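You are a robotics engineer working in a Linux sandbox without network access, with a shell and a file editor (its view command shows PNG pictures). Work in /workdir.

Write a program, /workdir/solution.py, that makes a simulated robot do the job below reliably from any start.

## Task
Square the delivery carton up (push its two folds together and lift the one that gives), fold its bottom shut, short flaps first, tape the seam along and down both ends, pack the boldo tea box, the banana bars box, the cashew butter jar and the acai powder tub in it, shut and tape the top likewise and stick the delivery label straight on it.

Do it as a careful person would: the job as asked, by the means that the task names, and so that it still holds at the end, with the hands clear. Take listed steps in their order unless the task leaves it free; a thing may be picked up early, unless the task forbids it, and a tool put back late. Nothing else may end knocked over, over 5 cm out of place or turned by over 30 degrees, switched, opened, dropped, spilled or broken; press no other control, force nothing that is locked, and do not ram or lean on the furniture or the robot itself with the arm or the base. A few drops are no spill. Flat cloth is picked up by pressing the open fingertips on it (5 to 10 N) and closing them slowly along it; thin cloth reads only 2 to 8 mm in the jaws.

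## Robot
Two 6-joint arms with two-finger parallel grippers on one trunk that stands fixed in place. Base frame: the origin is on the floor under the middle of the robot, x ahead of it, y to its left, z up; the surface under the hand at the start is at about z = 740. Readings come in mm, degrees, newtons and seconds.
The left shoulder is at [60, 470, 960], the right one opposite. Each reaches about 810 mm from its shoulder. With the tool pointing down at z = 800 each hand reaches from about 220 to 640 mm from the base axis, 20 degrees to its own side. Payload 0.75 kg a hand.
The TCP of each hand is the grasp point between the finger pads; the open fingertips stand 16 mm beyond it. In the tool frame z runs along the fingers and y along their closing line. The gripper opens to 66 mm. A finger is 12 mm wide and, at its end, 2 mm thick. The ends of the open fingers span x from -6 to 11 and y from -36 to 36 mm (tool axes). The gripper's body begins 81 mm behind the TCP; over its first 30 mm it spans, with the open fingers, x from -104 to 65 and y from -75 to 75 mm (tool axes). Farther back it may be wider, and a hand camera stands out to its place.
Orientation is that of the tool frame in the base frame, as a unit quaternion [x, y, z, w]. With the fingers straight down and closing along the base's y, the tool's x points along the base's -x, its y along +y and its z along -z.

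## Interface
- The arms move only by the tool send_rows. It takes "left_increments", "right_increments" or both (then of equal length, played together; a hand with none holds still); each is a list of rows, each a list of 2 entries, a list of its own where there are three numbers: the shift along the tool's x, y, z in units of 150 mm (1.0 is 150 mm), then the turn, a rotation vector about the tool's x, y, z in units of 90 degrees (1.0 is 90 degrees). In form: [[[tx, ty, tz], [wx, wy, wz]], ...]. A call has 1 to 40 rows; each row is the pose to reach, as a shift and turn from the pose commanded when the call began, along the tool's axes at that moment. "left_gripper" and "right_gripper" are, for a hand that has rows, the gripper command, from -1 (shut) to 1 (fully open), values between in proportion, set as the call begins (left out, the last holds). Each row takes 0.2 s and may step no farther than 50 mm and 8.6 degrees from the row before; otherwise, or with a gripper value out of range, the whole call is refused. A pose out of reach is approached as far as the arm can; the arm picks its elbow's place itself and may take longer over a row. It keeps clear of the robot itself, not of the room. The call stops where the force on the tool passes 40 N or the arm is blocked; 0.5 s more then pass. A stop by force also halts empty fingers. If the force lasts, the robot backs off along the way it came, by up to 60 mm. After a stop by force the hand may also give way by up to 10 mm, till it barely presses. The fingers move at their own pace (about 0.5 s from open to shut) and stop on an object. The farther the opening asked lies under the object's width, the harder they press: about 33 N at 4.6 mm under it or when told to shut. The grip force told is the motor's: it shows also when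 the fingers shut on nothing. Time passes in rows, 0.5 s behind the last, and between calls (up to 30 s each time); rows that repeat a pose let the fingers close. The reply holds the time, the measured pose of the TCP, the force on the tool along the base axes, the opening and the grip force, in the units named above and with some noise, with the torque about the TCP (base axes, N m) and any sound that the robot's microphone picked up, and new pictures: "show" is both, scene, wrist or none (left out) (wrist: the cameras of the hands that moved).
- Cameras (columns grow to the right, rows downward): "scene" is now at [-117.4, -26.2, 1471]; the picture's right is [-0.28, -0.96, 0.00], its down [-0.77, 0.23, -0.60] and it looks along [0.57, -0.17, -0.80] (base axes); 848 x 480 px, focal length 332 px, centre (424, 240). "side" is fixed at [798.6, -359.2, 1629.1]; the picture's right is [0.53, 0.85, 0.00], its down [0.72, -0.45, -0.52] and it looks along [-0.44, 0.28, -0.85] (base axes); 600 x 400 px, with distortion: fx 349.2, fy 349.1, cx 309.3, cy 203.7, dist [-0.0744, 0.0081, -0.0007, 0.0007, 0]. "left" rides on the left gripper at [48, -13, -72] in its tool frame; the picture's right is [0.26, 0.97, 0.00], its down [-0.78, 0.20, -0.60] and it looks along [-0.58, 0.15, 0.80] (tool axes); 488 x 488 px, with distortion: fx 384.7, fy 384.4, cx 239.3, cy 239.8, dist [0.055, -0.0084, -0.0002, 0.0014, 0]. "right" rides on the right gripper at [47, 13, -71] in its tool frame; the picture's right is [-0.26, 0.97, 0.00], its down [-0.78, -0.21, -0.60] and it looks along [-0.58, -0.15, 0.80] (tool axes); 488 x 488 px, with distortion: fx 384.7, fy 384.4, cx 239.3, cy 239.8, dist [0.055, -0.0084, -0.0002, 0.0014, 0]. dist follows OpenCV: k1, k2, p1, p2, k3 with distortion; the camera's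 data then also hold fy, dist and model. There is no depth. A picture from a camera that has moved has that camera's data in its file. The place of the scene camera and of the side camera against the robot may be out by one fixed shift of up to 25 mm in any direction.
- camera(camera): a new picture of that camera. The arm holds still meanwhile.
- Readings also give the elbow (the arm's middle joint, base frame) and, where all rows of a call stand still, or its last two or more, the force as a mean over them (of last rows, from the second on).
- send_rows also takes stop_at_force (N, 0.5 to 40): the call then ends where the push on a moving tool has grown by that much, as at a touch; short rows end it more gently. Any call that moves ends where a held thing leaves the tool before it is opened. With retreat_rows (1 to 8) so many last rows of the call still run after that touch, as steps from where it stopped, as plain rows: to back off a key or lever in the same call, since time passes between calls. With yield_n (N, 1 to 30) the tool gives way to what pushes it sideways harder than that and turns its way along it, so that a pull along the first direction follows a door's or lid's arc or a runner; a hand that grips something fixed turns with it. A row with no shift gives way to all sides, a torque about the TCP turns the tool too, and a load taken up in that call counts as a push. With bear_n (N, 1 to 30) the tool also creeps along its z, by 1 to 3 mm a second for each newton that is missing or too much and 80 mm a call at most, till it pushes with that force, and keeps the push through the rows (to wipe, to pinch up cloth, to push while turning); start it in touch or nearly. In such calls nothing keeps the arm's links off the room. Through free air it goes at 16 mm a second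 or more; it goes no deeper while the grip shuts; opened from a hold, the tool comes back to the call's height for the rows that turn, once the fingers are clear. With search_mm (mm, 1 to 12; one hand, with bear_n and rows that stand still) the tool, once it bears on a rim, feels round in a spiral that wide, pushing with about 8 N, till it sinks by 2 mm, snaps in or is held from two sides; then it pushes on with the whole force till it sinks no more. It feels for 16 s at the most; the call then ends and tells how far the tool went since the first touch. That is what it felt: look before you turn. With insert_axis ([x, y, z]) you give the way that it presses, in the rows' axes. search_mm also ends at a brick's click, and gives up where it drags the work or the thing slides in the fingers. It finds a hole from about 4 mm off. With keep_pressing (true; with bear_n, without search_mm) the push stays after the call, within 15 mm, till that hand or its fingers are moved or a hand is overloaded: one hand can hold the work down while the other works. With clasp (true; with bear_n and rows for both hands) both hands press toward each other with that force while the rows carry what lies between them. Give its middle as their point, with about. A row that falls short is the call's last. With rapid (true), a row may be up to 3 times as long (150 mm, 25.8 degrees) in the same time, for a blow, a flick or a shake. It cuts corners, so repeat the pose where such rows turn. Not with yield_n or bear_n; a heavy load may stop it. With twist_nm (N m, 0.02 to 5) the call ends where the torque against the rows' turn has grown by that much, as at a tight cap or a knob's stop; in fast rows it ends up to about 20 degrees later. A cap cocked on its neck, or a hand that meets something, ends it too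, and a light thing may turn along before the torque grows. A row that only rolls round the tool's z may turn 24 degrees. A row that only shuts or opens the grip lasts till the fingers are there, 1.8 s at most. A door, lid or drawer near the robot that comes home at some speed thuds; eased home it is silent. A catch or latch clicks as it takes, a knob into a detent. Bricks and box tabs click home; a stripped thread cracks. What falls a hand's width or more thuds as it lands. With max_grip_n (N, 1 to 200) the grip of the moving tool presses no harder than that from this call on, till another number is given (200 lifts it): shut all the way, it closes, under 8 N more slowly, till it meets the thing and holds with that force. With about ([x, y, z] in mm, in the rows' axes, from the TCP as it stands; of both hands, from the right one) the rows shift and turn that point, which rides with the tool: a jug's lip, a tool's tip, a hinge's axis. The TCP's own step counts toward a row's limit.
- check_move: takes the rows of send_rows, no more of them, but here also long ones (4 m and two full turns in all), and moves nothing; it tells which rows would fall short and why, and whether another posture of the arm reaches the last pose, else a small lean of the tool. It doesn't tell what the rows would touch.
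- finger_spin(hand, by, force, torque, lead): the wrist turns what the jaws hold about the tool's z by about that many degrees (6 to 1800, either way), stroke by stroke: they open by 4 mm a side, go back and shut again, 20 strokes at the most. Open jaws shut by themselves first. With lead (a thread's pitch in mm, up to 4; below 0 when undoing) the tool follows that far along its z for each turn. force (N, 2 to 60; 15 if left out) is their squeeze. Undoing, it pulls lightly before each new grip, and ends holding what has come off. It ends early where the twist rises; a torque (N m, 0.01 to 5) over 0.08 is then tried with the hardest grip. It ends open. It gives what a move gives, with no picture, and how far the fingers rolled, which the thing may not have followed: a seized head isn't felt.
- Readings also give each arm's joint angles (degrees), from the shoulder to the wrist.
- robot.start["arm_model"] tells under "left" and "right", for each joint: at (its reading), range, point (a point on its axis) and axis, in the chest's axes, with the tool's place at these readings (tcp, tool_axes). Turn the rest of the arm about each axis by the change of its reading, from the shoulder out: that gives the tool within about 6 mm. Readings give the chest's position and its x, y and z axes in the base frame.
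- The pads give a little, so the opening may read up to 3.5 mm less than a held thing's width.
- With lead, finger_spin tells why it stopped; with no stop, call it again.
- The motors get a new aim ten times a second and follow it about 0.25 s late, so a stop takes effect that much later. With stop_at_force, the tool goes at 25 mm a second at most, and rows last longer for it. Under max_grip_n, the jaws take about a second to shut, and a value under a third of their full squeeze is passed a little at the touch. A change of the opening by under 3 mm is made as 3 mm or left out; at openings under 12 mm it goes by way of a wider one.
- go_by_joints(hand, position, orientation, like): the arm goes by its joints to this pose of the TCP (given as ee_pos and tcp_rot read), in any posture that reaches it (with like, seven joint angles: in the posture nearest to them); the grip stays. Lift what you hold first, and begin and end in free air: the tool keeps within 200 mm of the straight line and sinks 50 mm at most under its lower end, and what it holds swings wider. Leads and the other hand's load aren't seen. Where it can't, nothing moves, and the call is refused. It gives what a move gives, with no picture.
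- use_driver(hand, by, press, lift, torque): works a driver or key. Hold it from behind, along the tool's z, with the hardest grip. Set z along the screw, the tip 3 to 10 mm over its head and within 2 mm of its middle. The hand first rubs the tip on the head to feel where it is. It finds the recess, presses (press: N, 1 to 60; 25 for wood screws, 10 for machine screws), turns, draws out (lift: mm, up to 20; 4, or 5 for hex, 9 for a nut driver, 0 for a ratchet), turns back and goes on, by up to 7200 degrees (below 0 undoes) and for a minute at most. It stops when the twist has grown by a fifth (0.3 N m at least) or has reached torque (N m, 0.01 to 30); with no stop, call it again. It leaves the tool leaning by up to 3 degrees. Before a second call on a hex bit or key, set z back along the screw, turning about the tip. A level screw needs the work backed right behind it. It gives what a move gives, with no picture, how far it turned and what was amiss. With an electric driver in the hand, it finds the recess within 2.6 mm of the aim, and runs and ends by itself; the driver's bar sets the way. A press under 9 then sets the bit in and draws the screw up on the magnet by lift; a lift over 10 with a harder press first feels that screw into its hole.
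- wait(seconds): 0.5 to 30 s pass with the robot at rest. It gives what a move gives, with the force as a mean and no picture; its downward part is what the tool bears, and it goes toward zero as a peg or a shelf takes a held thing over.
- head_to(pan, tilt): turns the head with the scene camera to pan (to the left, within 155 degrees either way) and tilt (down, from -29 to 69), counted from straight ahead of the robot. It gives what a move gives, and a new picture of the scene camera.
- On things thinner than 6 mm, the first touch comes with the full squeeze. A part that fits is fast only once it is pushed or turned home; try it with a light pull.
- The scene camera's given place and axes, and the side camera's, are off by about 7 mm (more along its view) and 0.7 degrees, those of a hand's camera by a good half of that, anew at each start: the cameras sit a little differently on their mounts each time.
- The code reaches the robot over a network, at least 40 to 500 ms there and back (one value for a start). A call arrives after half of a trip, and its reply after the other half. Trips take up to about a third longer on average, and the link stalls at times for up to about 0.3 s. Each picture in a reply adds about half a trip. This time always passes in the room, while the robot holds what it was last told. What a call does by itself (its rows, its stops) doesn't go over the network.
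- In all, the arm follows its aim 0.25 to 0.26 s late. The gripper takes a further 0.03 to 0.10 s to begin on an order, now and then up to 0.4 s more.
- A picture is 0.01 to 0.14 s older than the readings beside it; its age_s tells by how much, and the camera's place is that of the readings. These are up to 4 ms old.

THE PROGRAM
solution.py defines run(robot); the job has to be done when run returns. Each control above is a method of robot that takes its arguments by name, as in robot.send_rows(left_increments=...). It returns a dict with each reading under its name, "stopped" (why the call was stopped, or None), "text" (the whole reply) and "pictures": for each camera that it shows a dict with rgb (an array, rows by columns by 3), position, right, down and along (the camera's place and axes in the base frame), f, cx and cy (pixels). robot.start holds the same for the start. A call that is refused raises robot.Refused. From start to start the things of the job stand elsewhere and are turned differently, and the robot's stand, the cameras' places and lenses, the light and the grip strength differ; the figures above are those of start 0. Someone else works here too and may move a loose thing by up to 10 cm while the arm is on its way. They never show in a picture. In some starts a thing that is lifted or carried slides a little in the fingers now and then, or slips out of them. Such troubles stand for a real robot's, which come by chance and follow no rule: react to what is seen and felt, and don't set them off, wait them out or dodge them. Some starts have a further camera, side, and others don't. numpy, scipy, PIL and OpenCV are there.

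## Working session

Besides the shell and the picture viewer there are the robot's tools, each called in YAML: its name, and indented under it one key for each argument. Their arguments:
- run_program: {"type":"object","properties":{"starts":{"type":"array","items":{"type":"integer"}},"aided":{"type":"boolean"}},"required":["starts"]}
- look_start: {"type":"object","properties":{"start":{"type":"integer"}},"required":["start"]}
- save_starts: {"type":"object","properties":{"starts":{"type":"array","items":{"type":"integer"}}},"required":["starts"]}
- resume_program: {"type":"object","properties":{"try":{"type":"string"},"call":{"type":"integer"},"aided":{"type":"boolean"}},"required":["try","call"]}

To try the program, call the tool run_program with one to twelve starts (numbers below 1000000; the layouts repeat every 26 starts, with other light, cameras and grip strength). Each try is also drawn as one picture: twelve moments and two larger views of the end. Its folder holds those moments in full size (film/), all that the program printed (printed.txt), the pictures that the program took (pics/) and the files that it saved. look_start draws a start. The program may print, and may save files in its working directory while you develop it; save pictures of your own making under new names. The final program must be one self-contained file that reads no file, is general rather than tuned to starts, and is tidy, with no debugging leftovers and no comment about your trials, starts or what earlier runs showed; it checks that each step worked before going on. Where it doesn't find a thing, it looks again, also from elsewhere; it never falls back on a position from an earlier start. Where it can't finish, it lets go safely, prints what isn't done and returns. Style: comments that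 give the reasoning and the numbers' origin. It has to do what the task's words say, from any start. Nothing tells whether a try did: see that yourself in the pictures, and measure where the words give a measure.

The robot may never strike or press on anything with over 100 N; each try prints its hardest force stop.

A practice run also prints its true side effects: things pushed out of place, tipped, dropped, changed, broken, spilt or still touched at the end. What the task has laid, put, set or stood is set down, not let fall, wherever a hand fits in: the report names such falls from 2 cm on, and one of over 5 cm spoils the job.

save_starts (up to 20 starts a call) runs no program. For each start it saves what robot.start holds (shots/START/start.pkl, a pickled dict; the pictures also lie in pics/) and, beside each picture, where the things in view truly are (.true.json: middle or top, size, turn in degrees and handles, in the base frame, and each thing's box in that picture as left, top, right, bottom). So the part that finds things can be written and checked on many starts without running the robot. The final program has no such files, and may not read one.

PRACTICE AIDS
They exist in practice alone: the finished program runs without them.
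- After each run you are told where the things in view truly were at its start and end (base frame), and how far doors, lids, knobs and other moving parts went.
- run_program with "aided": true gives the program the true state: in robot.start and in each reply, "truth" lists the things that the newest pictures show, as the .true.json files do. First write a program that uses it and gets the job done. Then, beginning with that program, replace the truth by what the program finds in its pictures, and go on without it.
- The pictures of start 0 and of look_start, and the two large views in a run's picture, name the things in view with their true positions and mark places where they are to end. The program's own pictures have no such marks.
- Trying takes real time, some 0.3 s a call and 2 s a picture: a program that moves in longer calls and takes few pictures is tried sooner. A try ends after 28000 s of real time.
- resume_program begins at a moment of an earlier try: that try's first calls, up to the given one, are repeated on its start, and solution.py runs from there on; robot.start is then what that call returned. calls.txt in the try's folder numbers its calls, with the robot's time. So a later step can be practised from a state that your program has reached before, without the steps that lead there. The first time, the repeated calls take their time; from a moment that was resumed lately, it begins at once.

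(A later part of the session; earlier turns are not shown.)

```bash
cd /workdir && ls runs | tail -30 && wc -l src/*.py
```

```text
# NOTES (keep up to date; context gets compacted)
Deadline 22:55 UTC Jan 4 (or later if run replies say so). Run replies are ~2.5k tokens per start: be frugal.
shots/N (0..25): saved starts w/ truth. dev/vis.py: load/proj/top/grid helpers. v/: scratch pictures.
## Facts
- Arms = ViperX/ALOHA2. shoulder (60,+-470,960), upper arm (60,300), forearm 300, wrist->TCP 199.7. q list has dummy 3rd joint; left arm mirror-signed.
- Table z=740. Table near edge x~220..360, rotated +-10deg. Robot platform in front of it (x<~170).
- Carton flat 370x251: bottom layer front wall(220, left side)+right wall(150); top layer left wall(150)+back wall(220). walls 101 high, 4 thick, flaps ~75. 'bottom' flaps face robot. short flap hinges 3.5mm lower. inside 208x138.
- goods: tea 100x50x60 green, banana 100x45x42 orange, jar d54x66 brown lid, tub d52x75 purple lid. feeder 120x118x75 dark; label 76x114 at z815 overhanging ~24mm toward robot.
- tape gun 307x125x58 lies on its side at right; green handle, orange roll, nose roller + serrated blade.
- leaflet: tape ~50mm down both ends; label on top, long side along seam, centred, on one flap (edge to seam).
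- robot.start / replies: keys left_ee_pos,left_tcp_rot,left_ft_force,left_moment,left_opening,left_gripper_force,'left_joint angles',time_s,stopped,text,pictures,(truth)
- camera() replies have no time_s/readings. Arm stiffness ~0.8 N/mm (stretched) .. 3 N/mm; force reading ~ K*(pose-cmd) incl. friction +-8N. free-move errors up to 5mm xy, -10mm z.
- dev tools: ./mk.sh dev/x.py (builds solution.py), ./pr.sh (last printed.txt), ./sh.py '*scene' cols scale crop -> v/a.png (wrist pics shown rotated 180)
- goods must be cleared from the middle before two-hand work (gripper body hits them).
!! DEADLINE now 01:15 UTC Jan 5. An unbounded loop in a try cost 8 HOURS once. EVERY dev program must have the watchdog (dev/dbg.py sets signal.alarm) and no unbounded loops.
089_start19
089_start2
089_start20
089_start24
089_start25
089_start8
090_start28
090_start31
090_start37
090_start40
090_start42
090_start43
090_start44
090_start47
090_start48
090_start49
090_start50
090_start51
091_start78
091_start79
091_start80
091_start81
091_start82
091_start83
091_start84
091_start85
091_start86
091_start87
091_start88
091_start89
   251 src/10_geom.py
   208 src/20_rig.py
   289 src/25_room.py
   167 src/30_sight.py
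   138 src/35_fit.py
   116 src/40_things.py
   437 src/45_ways.py
   258 src/50_bench.py
   715 src/60_job.py
  2579 total
```

```bash
cd /workdir && ls runs/091_start78 && cat runs/091_start78/printed.txt | tail -30 && grep -n -i "stop" runs/091_start78/calls.txt | cut -c1-260 | tail -30; cat runs/091_start84/printed.txt | tail
```

```text
calls.txt
film
film.png
pics
printed.txt
solution.py
Gave up, as a move was stopped: stopped in row 4 (right hand): the force on the tool passed its limit at 40 N (the readings are from after the stop); the commanded pose is now the measured one. Not done: tape the bottom; turn the carton over; pack the boldo tea box; pack the banana bars box; pack the cashew butter jar; pack the acai powder tub; shut the top; tape the top; stick the label on.
Gave up, as the carton does not show. Not done: shut the bottom; tape the bottom; turn the carton over; pack the boldo tea box; pack the banana bars box; pack the cashew butter jar; pack the acai powder tub; shut the top; tape the top; stick the label on.
```

```bash
cd /workdir && sed -n 1,400p runs/091_start78/calls.txt | cut -c1-150 | awk 'NR>=150' | head -120
```

```text
150 345.8 s camera
151 353.2 s send_rows
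152 354.8 s send_rows
153 357.2 s send_rows
154 361.8 s send_rows
155 363.1 s send_rows
156 365.3 s send_rows
157 366.3 s send_rows
158 366.3 s camera
159 373.5 s send_rows
160 374.7 s go_by_joints
161 377.7 s send_rows
162 381.3 s send_rows
163 382.1 s send_rows
164 382.8 s send_rows
165 382.9 s camera
166 383.0 s camera
167 383.1 s camera
168 384.7 s send_rows
169 385.5 s send_rows
170 386.4 s send_rows
171 387.5 s send_rows
172 388.3 s send_rows
173 390.3 s send_rows
174 391.6 s send_rows
175 393.2 s send_rows
176 395.0 s send_rows
177 395.0 s camera
178 396.8 s send_rows
179 399.1 s send_rows
180 400.9 s send_rows
181 402.5 s send_rows
182 402.6 s camera
183 405.8 s send_rows
184 407.2 s send_rows
185 408.8 s send_rows
186 411.3 s send_rows
187 413.3 s send_rows
188 414.7 s send_rows
189 415.9 s send_rows
190 415.9 s camera
191 420.4 s send_rows
192 422.4 s send_rows
193 423.8 s send_rows
194 425.3 s send_rows
195 425.4 s camera
196 429.9 s send_rows
197 430.8 s send_rows
198 431.7 s send_rows
199 433.7 s send_rows
200 435.1 s send_rows
201 436.2 s send_rows
202 440.8 s wait
203 442.5 s send_rows
204 446.7 s send_rows
205 446.7 s camera
206 446.9 s camera
207 448.6 s send_rows
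208 449.8 s go_by_joints
209 455.1 s send_rows
210 455.9 s send_rows
211 456.7 s send_rows
212 456.7 s camera
213 456.8 s camera
214 458.2 s send_rows
215 459.1 s send_rows
216 459.8 s send_rows
217 460.8 s send_rows
218 462.8 s send_rows
219 462.8 s camera
220 463.0 s camera
221 471.8 s send_rows
222 472.5 s send_rows
223 473.4 s send_rows
224 473.4 s camera
225 473.6 s camera
226 474.7 s send_rows
227 475.5 s send_rows
228 476.2 s send_rows
229 477.8 s send_rows
230 479.9 s wait
231 481.7 s send_rows
232 483.5 s send_rows
233 488.1 s send_rows
234 488.1 s camera
235 501.3 s send_rows
236 502.0 s send_rows
237 502.8 s send_rows
238 502.8 s camera
239 502.9 s camera
240 504.2 s send_rows
241 505.0 s send_rows
242 505.8 s send_rows
243 506.7 s send_rows
244 508.7 s send_rows
245 508.7 s camera
246 508.9 s camera
247 515.4 s send_rows
248 516.3 s send_rows
249 517.1 s send_rows
250 517.1 s camera
251 517.2 s camera
252 518.4 s send_rows
253 519.2 s send_rows
254 520.6 s send_rows
255 522.6 s wait
256 524.4 s send_rows
257 526.2 s send_rows
258 530.7 s send_rows
259 530.8 s camera
260 544.1 s send_rows
261 544.8 s send_rows
262 544.9 s camera
263 545.0 s camera
264 546.7 s send_rows
265 547.5 s send_rows
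266 548.3 s send_rows
267 549.3 s send_rows
268 551.3 s send_rows
269 551.3 s camera
```

View /workdir/runs/091_start78/film.png

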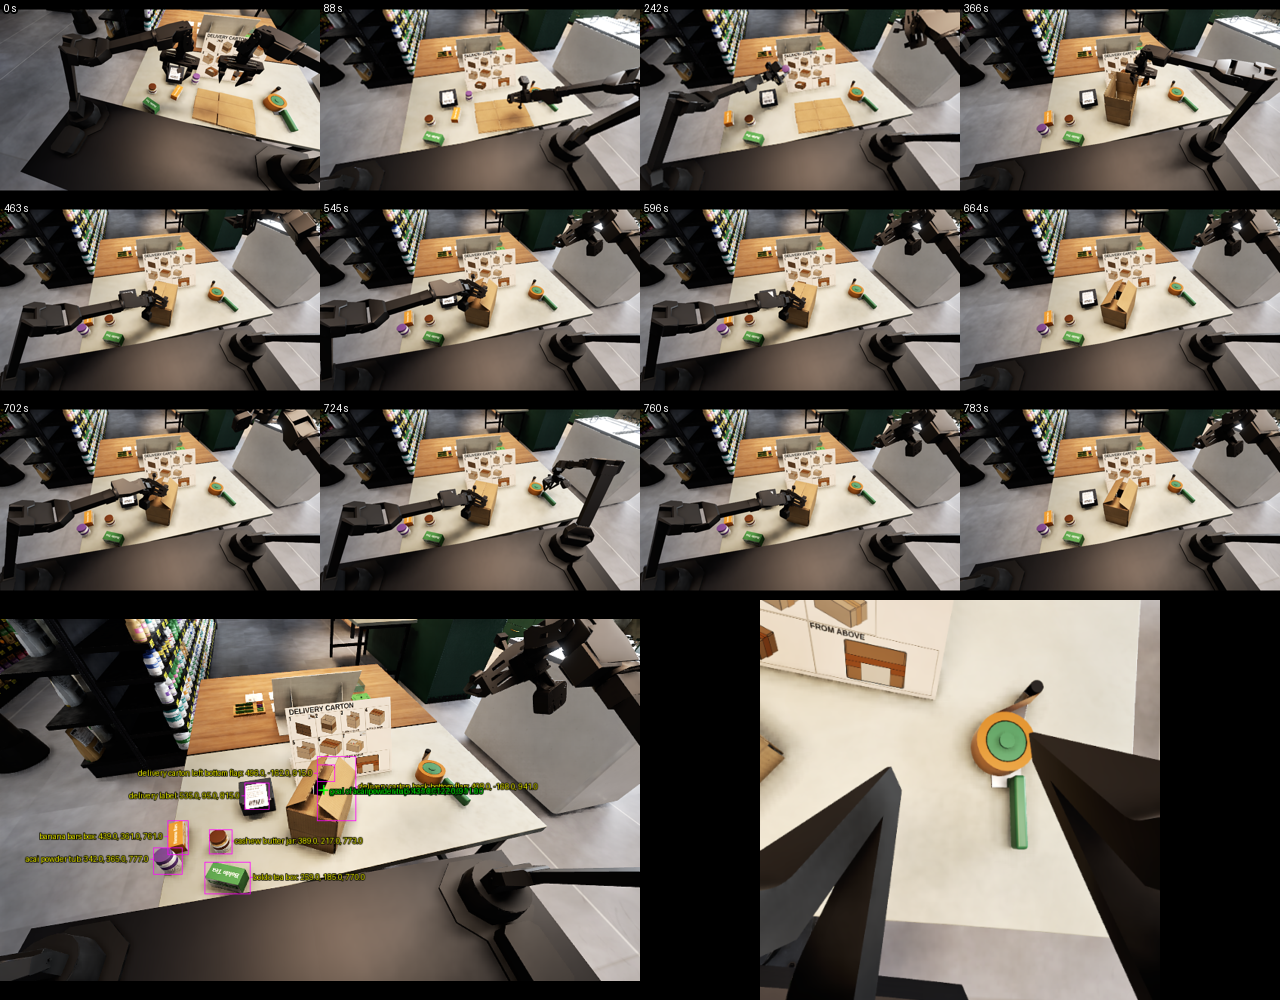

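```bash
cd /workdir && cat src/60_job.py | sed -n 1,380p
```

```text
# ------------------------------------------------------------------- the job
# Where the carton stands (y, and the seam's yaw), from the arms' lengths: for
# folding and taping both hands reach it there, for packing the right one reaches
# down into it. It stands as near as x = 430, or as the table's edge allows.
FOLDING, PACKING, TURNED = (-135, -27), (-280, -27), (-220, 35)
NEAREST = 430.0
ASIDE = 0, 0, -30, -60, 25, -90, 50  # how far from there it is stood after the hands have so often found no room
GOES = len(ASIDE)     # how often a step is begun before the job is given up
SQUEEZE = 28.0        # N that push the flat carton's folds together, the joints' friction included
FIRMER = 0, 1.3, 2.6  # N more on a wall for each new go, where the tape does not take


class Job(Bench):
    def __init__(self, robot):
        super().__init__(robot)
        self.carton = Thing("carton", lying_carton, (-145, -35), (0,))
        self.gun = Thing("tape gun", gun_shape, loose=(0,), guesses=[(0,), (180,)])
        self.gun_place = None  # its state as it was first found
        self.feeder = Thing("label feeder", feeder_shape)
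        self.label, self.hanging_label = Thing("label", label_shape), Thing("label in hand", hanging_label_shape)
        self.leaflet = Thing("leaflet", leaflet_shape, (-45, 45))
        self.berths = {Good("boldo tea box", (100, 50, 60), "green", 12): Berth(20, 20, 13, 8, 16, -46, 16),
                       Good("banana bars box", (100, 45, 42), "yellow", 20): Berth(16, 20, 9, 12, 12, 36, 16),
                       Good("cashew butter jar", (54, 54, 66), "brown", 24, 25): Berth(17, 0, 22, 0, 0, -4, -37),
                       Good("acai powder tub", (52, 52, 75), "purple", 20, 24.4): Berth(22, 0, 22, 0, 0, -4, 37)}
        self.loose_goods = list(self.berths)
        self.troubles = []     # what has gone wrong in the step in hand
        self.labelled = False
        self.unbroken = False  # whether the strip in hand was heard to run from wall to wall
        self.sprung = ()  # the angles that the standing carton's upper flaps take when they are let go

    # -- getting ready
    def survey(self):
        """Calibrate, and find everything."""
        views = self.calibrate()
        self.find_table(views[0])
        things = [self.carton, self.leaflet, self.gun, self.feeder, *self.loose_goods]
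        for thing in things:
            angles = {self.carton: [FLAT], self.gun: [0]}.get(thing, [])
            thing.state = vec(0, 0, TABLE + GUN_HALF * (thing is self.gun), 0, *angles)
            if self.search(thing, views[0]):
                self.things.append(thing)
        self.find(*things)
        self.refit(self.carton, views, rise=8)
        self.refit(self.carton, views, rise=8)
        self.top = self.carton.state[2]
        for thing in things[1:]:
            thing.state[2] += self.top - TABLE
            self.refit(thing, views, rise=2)
        self.gun_place = self.gun.state

    def station(self, y, yaw, z=None):
        """A state for the standing carton, with a corner at most 10 mm over the table's edge.

        Farther out it is turned as the way from the right shoulder turns, by a degree in 13 mm.
        """
        corners = np.array([rot_z(yaw) @ vec(-END, side * SIDE, 0) for side in (-1, 1)])
        x = next((x for x in np.arange(NEAREST, 520, 5) if self.inside_table(corners + (x, y, 0)).min() > -10), 520)
        return vec(x, y, self.carton.state[2] if z is None else z, yaw - (x - NEAREST) / 13)

    def fixtures(self):
        """The parts that are to stay where they are."""
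        return self.obstacles((self.carton, "table", *self.loose_goods))

    # -- moving goods about
    def shift(self, good, hand, spots, suits):
        """Set a good down at the first of some spots that is free and suits; tells whether there is one."""
        others = self.obstacles((good, "table"))
        spots = np.c_[spots, np.full(len(spots), good.state[2])]
        spots = spots[(self.inside_table(spots) > 45) & (gaps_to(spots + 8 * Z, others) > good.size[1] / 2 + 28)]

        def put_ways(grasp):
            held_at = atan2(grasp[1][1, 2], grasp[1][0, 2])
            for spot, yaw in itertools.product(spots, (0, -25, 25)):
                state = np.r_[spot, bearing(hand, spot) + yaw - held_at]
                spheres = filling(good.at(state))
                if self.inside_table(spheres).min() > 27 and gap_between(spheres, others) > 25 and suits(state):
                    yield put_legs(compose((spot, rot_z(state[3])), grasp), good.depth + 25)

        for picks in shift_picks(good, hand):
            try:
                pick = self.choose(hand, picks, good, good.opening, (good,))
                ways = itertools.islice(put_ways(pick.legs["down"].poses[0]), 60)
                put = self.choose(hand, ways, None, good.opening, (good,), least=8)
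            except Trouble:
                continue
            self.take(pick, good.size[1], good.squeeze, 0.1)
            self.set_down(put)
            self.find(good)
            return True
        return False

    def bring(self, good, hand, to, can_take):
        """One hand sets a good down where the other can take it, best so that a slip leaves it on the table."""
        spots = cells_round((420, 0), (200, 160), 20)
        cost = np.linalg.norm(spots - SHOULDER[to][:2], axis=1) - np.minimum(self.inside_table(spots), 130)
        return self.shift(good, hand, spots[np.argsort(cost)], lambda state: good.allows(state, can_take))

    def make_room(self, *swept, but=None):
        """Set the goods aside that stand within some spheres."""
        spheres = np.vstack(swept)
        spheres = spheres[spheres[:, 2] - spheres[:, 3] < self.top + 110]

        def aside(good, hand):
            side = np.sign(SHOULDER[hand][1])
            spots = cells_round((420, 280 if hand == "left" else -800), (200, 260), 20)
            spots = spots[gaps_to(np.c_[spots, np.full(len(spots), self.top + 30)], self.gun.parts) > 110]
            return self.shift(good, hand, spots[np.argsort(np.linalg.norm(spots - (420, 480 * side), axis=1))],
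                              lambda state: gap_between(spheres, good.at(state)) > 30
                              and (hand == "left" or good.allows(state, lambda: self.packing_pick(good, 10))))

        def across(good, hand):
            return self.bring(good, hand, "left", lambda: self.choose(
                "left", pick_ways(good, "left", 45, 24), good, WIDE, (good,), least=8))
        for _ in range(8):
            goods = [good for good in self.loose_goods
                     if good is not but and len(spheres) and gap_between(spheres, good.parts) < 14]
            if not goods:
                return
            self.park(*HANDS)
            goods.sort(key=lambda good: -good.state[1])
            moves = (aside, "left"), (aside, "right"), (across, "right")
            if not any(move(good, hand) for move, hand in moves for good in goods):
                break
        raise Cramped("the goods leave no room to work")

    def plan(self, hand, ways, thing=None, opening=None, skip=(), **limits):
        """Choose a way, if need be one from which goods have to be set aside first."""
        ways = list(ways)
        try:
            return self.choose(hand, ways, thing, opening, skip, **limits)
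        except Trouble:
            return self.choose(hand, ways, thing, opening, (*skip, *self.loose_goods), **limits)

    # -- squaring up
    def opened(self):
        """The angle of the lying carton's walls, where it is plainly more than flat."""
        return self.carton.state[4] if self.carton.state[4] > 6 else 0

    def squaring_ways(self, least=3):
        """Both hands' ways to open the carton where it lies, and the room that this and standing it up take."""
        carton, skip = self.carton, (self.carton, "table", *HANDS)
        if abs(carton.state[3] + 90) > 19:
            raise Trouble("the carton lies askew")
        force = SQUEEZE + 3 * min(2, len(self.troubles))
        left = self.plan("left", flat_left_ways(force), carton, 0, skip, least=least)
        # Pushing across its own plane the arm is so soft that its command would run too far ahead of it.
        if abs(giving("left", left.start, SQUEEZE * carton.pose[1][:, 0])[0]) > 5.6 - least / 10:
            raise Trouble("the carton lies askew")
        right = self.plan("right", flat_right_ways(force, self.opened()), carton, 50, skip, least=least)
        _, _, swept = self.tip_up_way(np.r_[carton.state[:4], 90], least)
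        return left, right, np.vstack([self.swept(left), self.swept(right), swept])

    def drag(self):
        """Pull the flat carton toward where both hands reach its folds; not far, as its turning is hard to foresee."""
        carton, start = self.carton, self.carton.state
        fixed = self.fixtures()
        room = min(10, gap_between(filling(carton.parts), fixed) - 3)
        spots = [vec(x, y, 0) for x in range(45, 230, 15) for y in (0, 70, -70)]
        places = options((-160, -135, -190, -110, -215, -85), (-90, -83, -97, -76, -104), (0, -20, 20, -35))
        for y, yaw, ahead in places:
            x = max(NEAREST + 10, NEAREST + 105 - self.inside_table(vec(NEAREST, y - 40))) + ahead
            goal = vec(x, y, start[2], yaw, start[4])
            there = (gap_between(filling(carton.at(goal)), fixed) > 10
                     and carton.allows(goal, lambda: self.squaring_ways(9)))
            if not there:
                continue
            step = start + (goal - start) / max(1, norm(goal[:2] - start[:2]) / 80, abs(yaw - start[3]) / 22)

            def misfit(state):
                return norm((state - step) * (1, 1, 0, 2.5, 0))
            for spot in sorted(spots, key=lambda spot: misfit(pulled(start, step, spot)[-1]) + abs(spot[1]) / 5):
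                states = pulled(start, step, spot)
                swept = np.vstack([filling(carton.at(state)) for state in states[1:]])
                on_table = min(self.inside_table(state[:3] + rot_z(state[3]) @ spot) for state in states) > 25
                way = (on_table and misfit(states[-1]) < 0.8 * misfit(start) and gap_between(swept, fixed) > room
                       and possible(self.plan, "right", pull_ways(states, spot), None, 0, (carton, "table")))
                if way:
                    self.make_room(swept, self.swept(way), there[2])
                    self.travel(way)
                    self.confirm(carton)
                    self.do("press", way)
                    way.offset = np.clip((self.now["right_ft_force"][2] - 22) / 2.5, -2, 6) * Z  # 22 N, at 2.5 N a mm
                    self.do("slide away", way)
                    carton.state = states[-1]
                    self.park("right")
                    return self.follow(carton, 80)
        raise Trouble("there is no place to square the carton up")

    def fingertip(self, hand):
        """Where the end of a hand's lower finger is."""
        p, R = self.pose(hand)
        return p + TIP * R[:, 2] - (self.opening(hand) / 2 + 1) * np.sign(R[2, 1]) * R[:, 1]

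    def span(self):
        return norm(self.fingertip("left") - self.fingertip("right"))

    def meet_fold(self, way, above):
        """Feel for the table, and bring a fingertip to the fold so far above it; gives the table's height.

        A tip 3 mm off the crease loses much of the push's lever. The soft joints miss alike each
        time, so a second go makes up for the first one's miss.
        """
        self.do("touch", way)
        table = self.fingertip(way.hand)[2]
        way.offset = (table - self.top + 1) * Z
        for _ in range(4):
            self.do("level meet", way)
            low = table + above - self.fingertip(way.hand)[2]
            if abs(low) < 1.3:
                break
            way.offset = way.offset + 0.8 * low * Z
        return table

    def break_open(self, left, right):
        """Push the folds together and begin to lift the right one; at 24 degrees they are 8 mm nearer."""
        self.do("squeeze", left, right)
        before = self.span()
        self.do("start", left, right)
        nearer, pushed = before - self.span(), self.now["right_ft_force"] @ self.carton.pose[1][:, 0]
        if nearer < 3 and pushed > 6:
            self.do("sink meet", left, right)
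        if not (3 < nearer < 18 and pushed > 6):
            raise Trouble("the flat carton does not open")

    def see_corner(self):
        """Tells whether the lying carton's walls stand about square."""
        self.follow(self.carton, 40)
        return abs(self.carton.state[4] - 90) < 14

    def square(self):
        """Open the flat carton; then take its walls past square so that they stay."""
        carton = self.carton
        if carton.loose[0] and self.see_corner():
            return
        for _ in range(9):
            if not possible(self.squaring_ways):
                self.drag()
        left, right, swept = self.squaring_ways()
        self.make_room(swept)
        self.reach(left, right)
        table = self.top
        if self.opened():
            self.do("touch meet", left)
            self.do("level meet", right)
        else:
            self.meet_fold(left, 1.6)
            table = self.meet_fold(right, 8.2)
        carton.loose, carton.guesses = (6,), [(corner,) for corner in np.arange(FLAT, 120, 11)]
        if self.opened() < 20:
            self.break_open(left, right)
        self.do("rise stand", left, right)
        self.do("hold", right)
        self.do("away", left)
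        self.park("left")
        if not self.see_corner():
            raise Trouble("the carton has slipped from under the fingers")
        right.offset = (table - self.top - 1.5) * Z
        self.do("past far", right)
        self.call("wait", seconds=10)  # the creases set in about that time
        self.do("back ease away", right)
        if not self.see_corner():
            raise Trouble("the carton does not stay square")

    def tip_up_way(self, state, least=0):
        goal = self.station(*FOLDING, self.top + FLAP + HIGH)
        path = tip_up_path(state, goal)
        way = self.plan("right", tip_up_ways(path, state[4]), None, 40, (self.carton, "left"), least=least)
        carried = [filling(placed(carton_parts((0,) * 4, 0, 90), pose)) for pose in path]
        return goal, way, np.vstack([self.swept(way), *carried])

    def stand_up(self):
        """Stand the carton bottom up where it is to be folded."""
        carton = self.carton
        if carton.shape is lying_carton:
            goal, way, swept = self.tip_up_way(carton.state)
            self.make_room(swept)
            self.travel(way)
            self.confirm(carton)
            self.pinch(way)
            self.do("lift", way)
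            self.check_pinch("right")
            carton.shape, carton.yaws, carton.loose, carton.guesses = standing_carton, (-100, 80), (5, 5, 5, 5, 0), ()
            carton.state, self.sprung = np.r_[goal, np.zeros(5)], (0,) * 4
            self.do("carry down", way)
            self.grip(right=40)
            self.do("away", way)
        self.follow(carton, 32)

    def check_pinch(self, hand):
        if not 1 < self.opening(hand) < 9:
            raise Trouble("the fingers do not hold the flap")

    def pinch(self, way):
        self.do("pinch", way)
        self.grip(rows=4, **{way.hand: 0})
        self.check_pinch(way.hand)

    def clasp(self, ways, swept):
        """Take the carton between both hands along their ways, slowly at either end; 8 N hold it."""
        self.make_room(swept, *map(self.swept, ways))
        self.travel(*ways)
        self.confirm(self.carton)
        self.settle(*HANDS)
        self.do("meet", *ways)
        pairs = list(zip(*(way.poses("turn") for way in ways)))
        for k, (left, right) in enumerate(pairs):
            push = 14 * unit(right[0] - left[0])
            pace = 25 if 1 < k < len(pairs) - 1 else 7
            self.move(dict(left=[left], right=[right]), pace, push=dict(left=push, right=-push))
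        self.do("away", *ways)

    def steer(self, y, yaw, within=18):
        """Slide the standing carton to a station, unless it is within so many mm of it and a third as many degrees."""
        carton, cramped = self.carton, sum(isinstance(why, Cramped) for why in self.troubles)
        goal, within = self.station(y + ASIDE[cramped], yaw), 12 if cramped else within
        if gap_between(filling(carton.at(np.r_[goal, carton.state[4:]])), self.fixtures()) < 20:
            goal = self.station(y, yaw)
        # The full carton would bend an upright flap that is held far from its crease; folded flaps leave room for less.
        side, depth, opening = (LEFT, 20, 20) if self.sprung[RIGHT] else (RIGHT, 40 if self.loose_goods else 64, 36)
        for _ in range(3):
            off = goal - carton.state[:4]
            if norm(off[:2]) < within and abs(off[3]) < within / 3:
                return
            states = np.linspace(carton.state, np.r_[goal, carton.state[4:]], 5)
            path = [(state[:3], rot_z(state[3])) for state in states]
            swept = np.vstack([filling(carton.at(state)) for state in states])
            pinches = steer_ways(path, side, carton.state[4 + LEFT] * (side == LEFT), depth)
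            way = self.sprung[side] < 90 and possible(self.plan, "right", pinches, None, opening, (carton,))
            if way:
                self.make_room(swept, self.swept(way))
                self.travel(way)
                self.confirm(carton)
                self.pinch(way)
                self.do("slide", way)
                self.grip(right=opening)
                self.do("away", way)
            else:
                path = [(0, shifted(pose, -Z * HIGH / 2)) for pose in path]
                ways = [self.plan(hand, clasp_ways(path, hand), None, WIDE, (carton, *HANDS)) for hand in HANDS]
                self.clasp(ways, swept)
            carton.state = states[-1]
            self.park(*HANDS)
            self.follow(carton, 60)

    # -- shutting an end
    def see_flaps(self, *expected):
        self.carton.state[4:8] = expected
        self.follow(self.carton, 20)

    def fold_short_flaps(self):
        """Fold both short flaps, and the left long one till it keeps them down; gives the way that holds them."""
        carton = self.carton
        near = self.plan("left", fold_near_ways(), carton, 36, (NEAR, "right"))
        far = self.plan("right", fold_far_ways(), carton, 44, (FAR, NEAR, "left"), least=-3)
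        self.make_room(self.swept(near), self.swept(far))
        self.reach(near, far)
        self.do("near", near, far)
        self.settle(*HANDS)
        self.do("tip lean flat", near, far)
        self.sprung = 54, 0, 52, 0
        self.do("away", far)
        self.see_flaps(54, 0, 94, 0)
        hold = self.choose("right", hold_shorts_ways(), carton, WIDE, (FAR, NEAR), least=-3)
        self.move(dict(right=hold.poses("over")), 25, dict(right=WIDE))
        self.settle("right")
        self.do("press hold", hold)
        self.do("away", near)
        self.see_flaps(90, 0, 90, 0)
        pinch = self.choose("left", break_left_ways(), carton, 30, (carton,), enough=5)
        self.travel(pinch)
        self.pinch(pinch)
        self.do("turn back", pinch)
        self.sprung = 85, 35, 85, 0
        self.grip(left=30)
        self.do("away", pinch)
        self.see_flaps(90, 35, 90, 0)
        return hold

    def shut(self):
```

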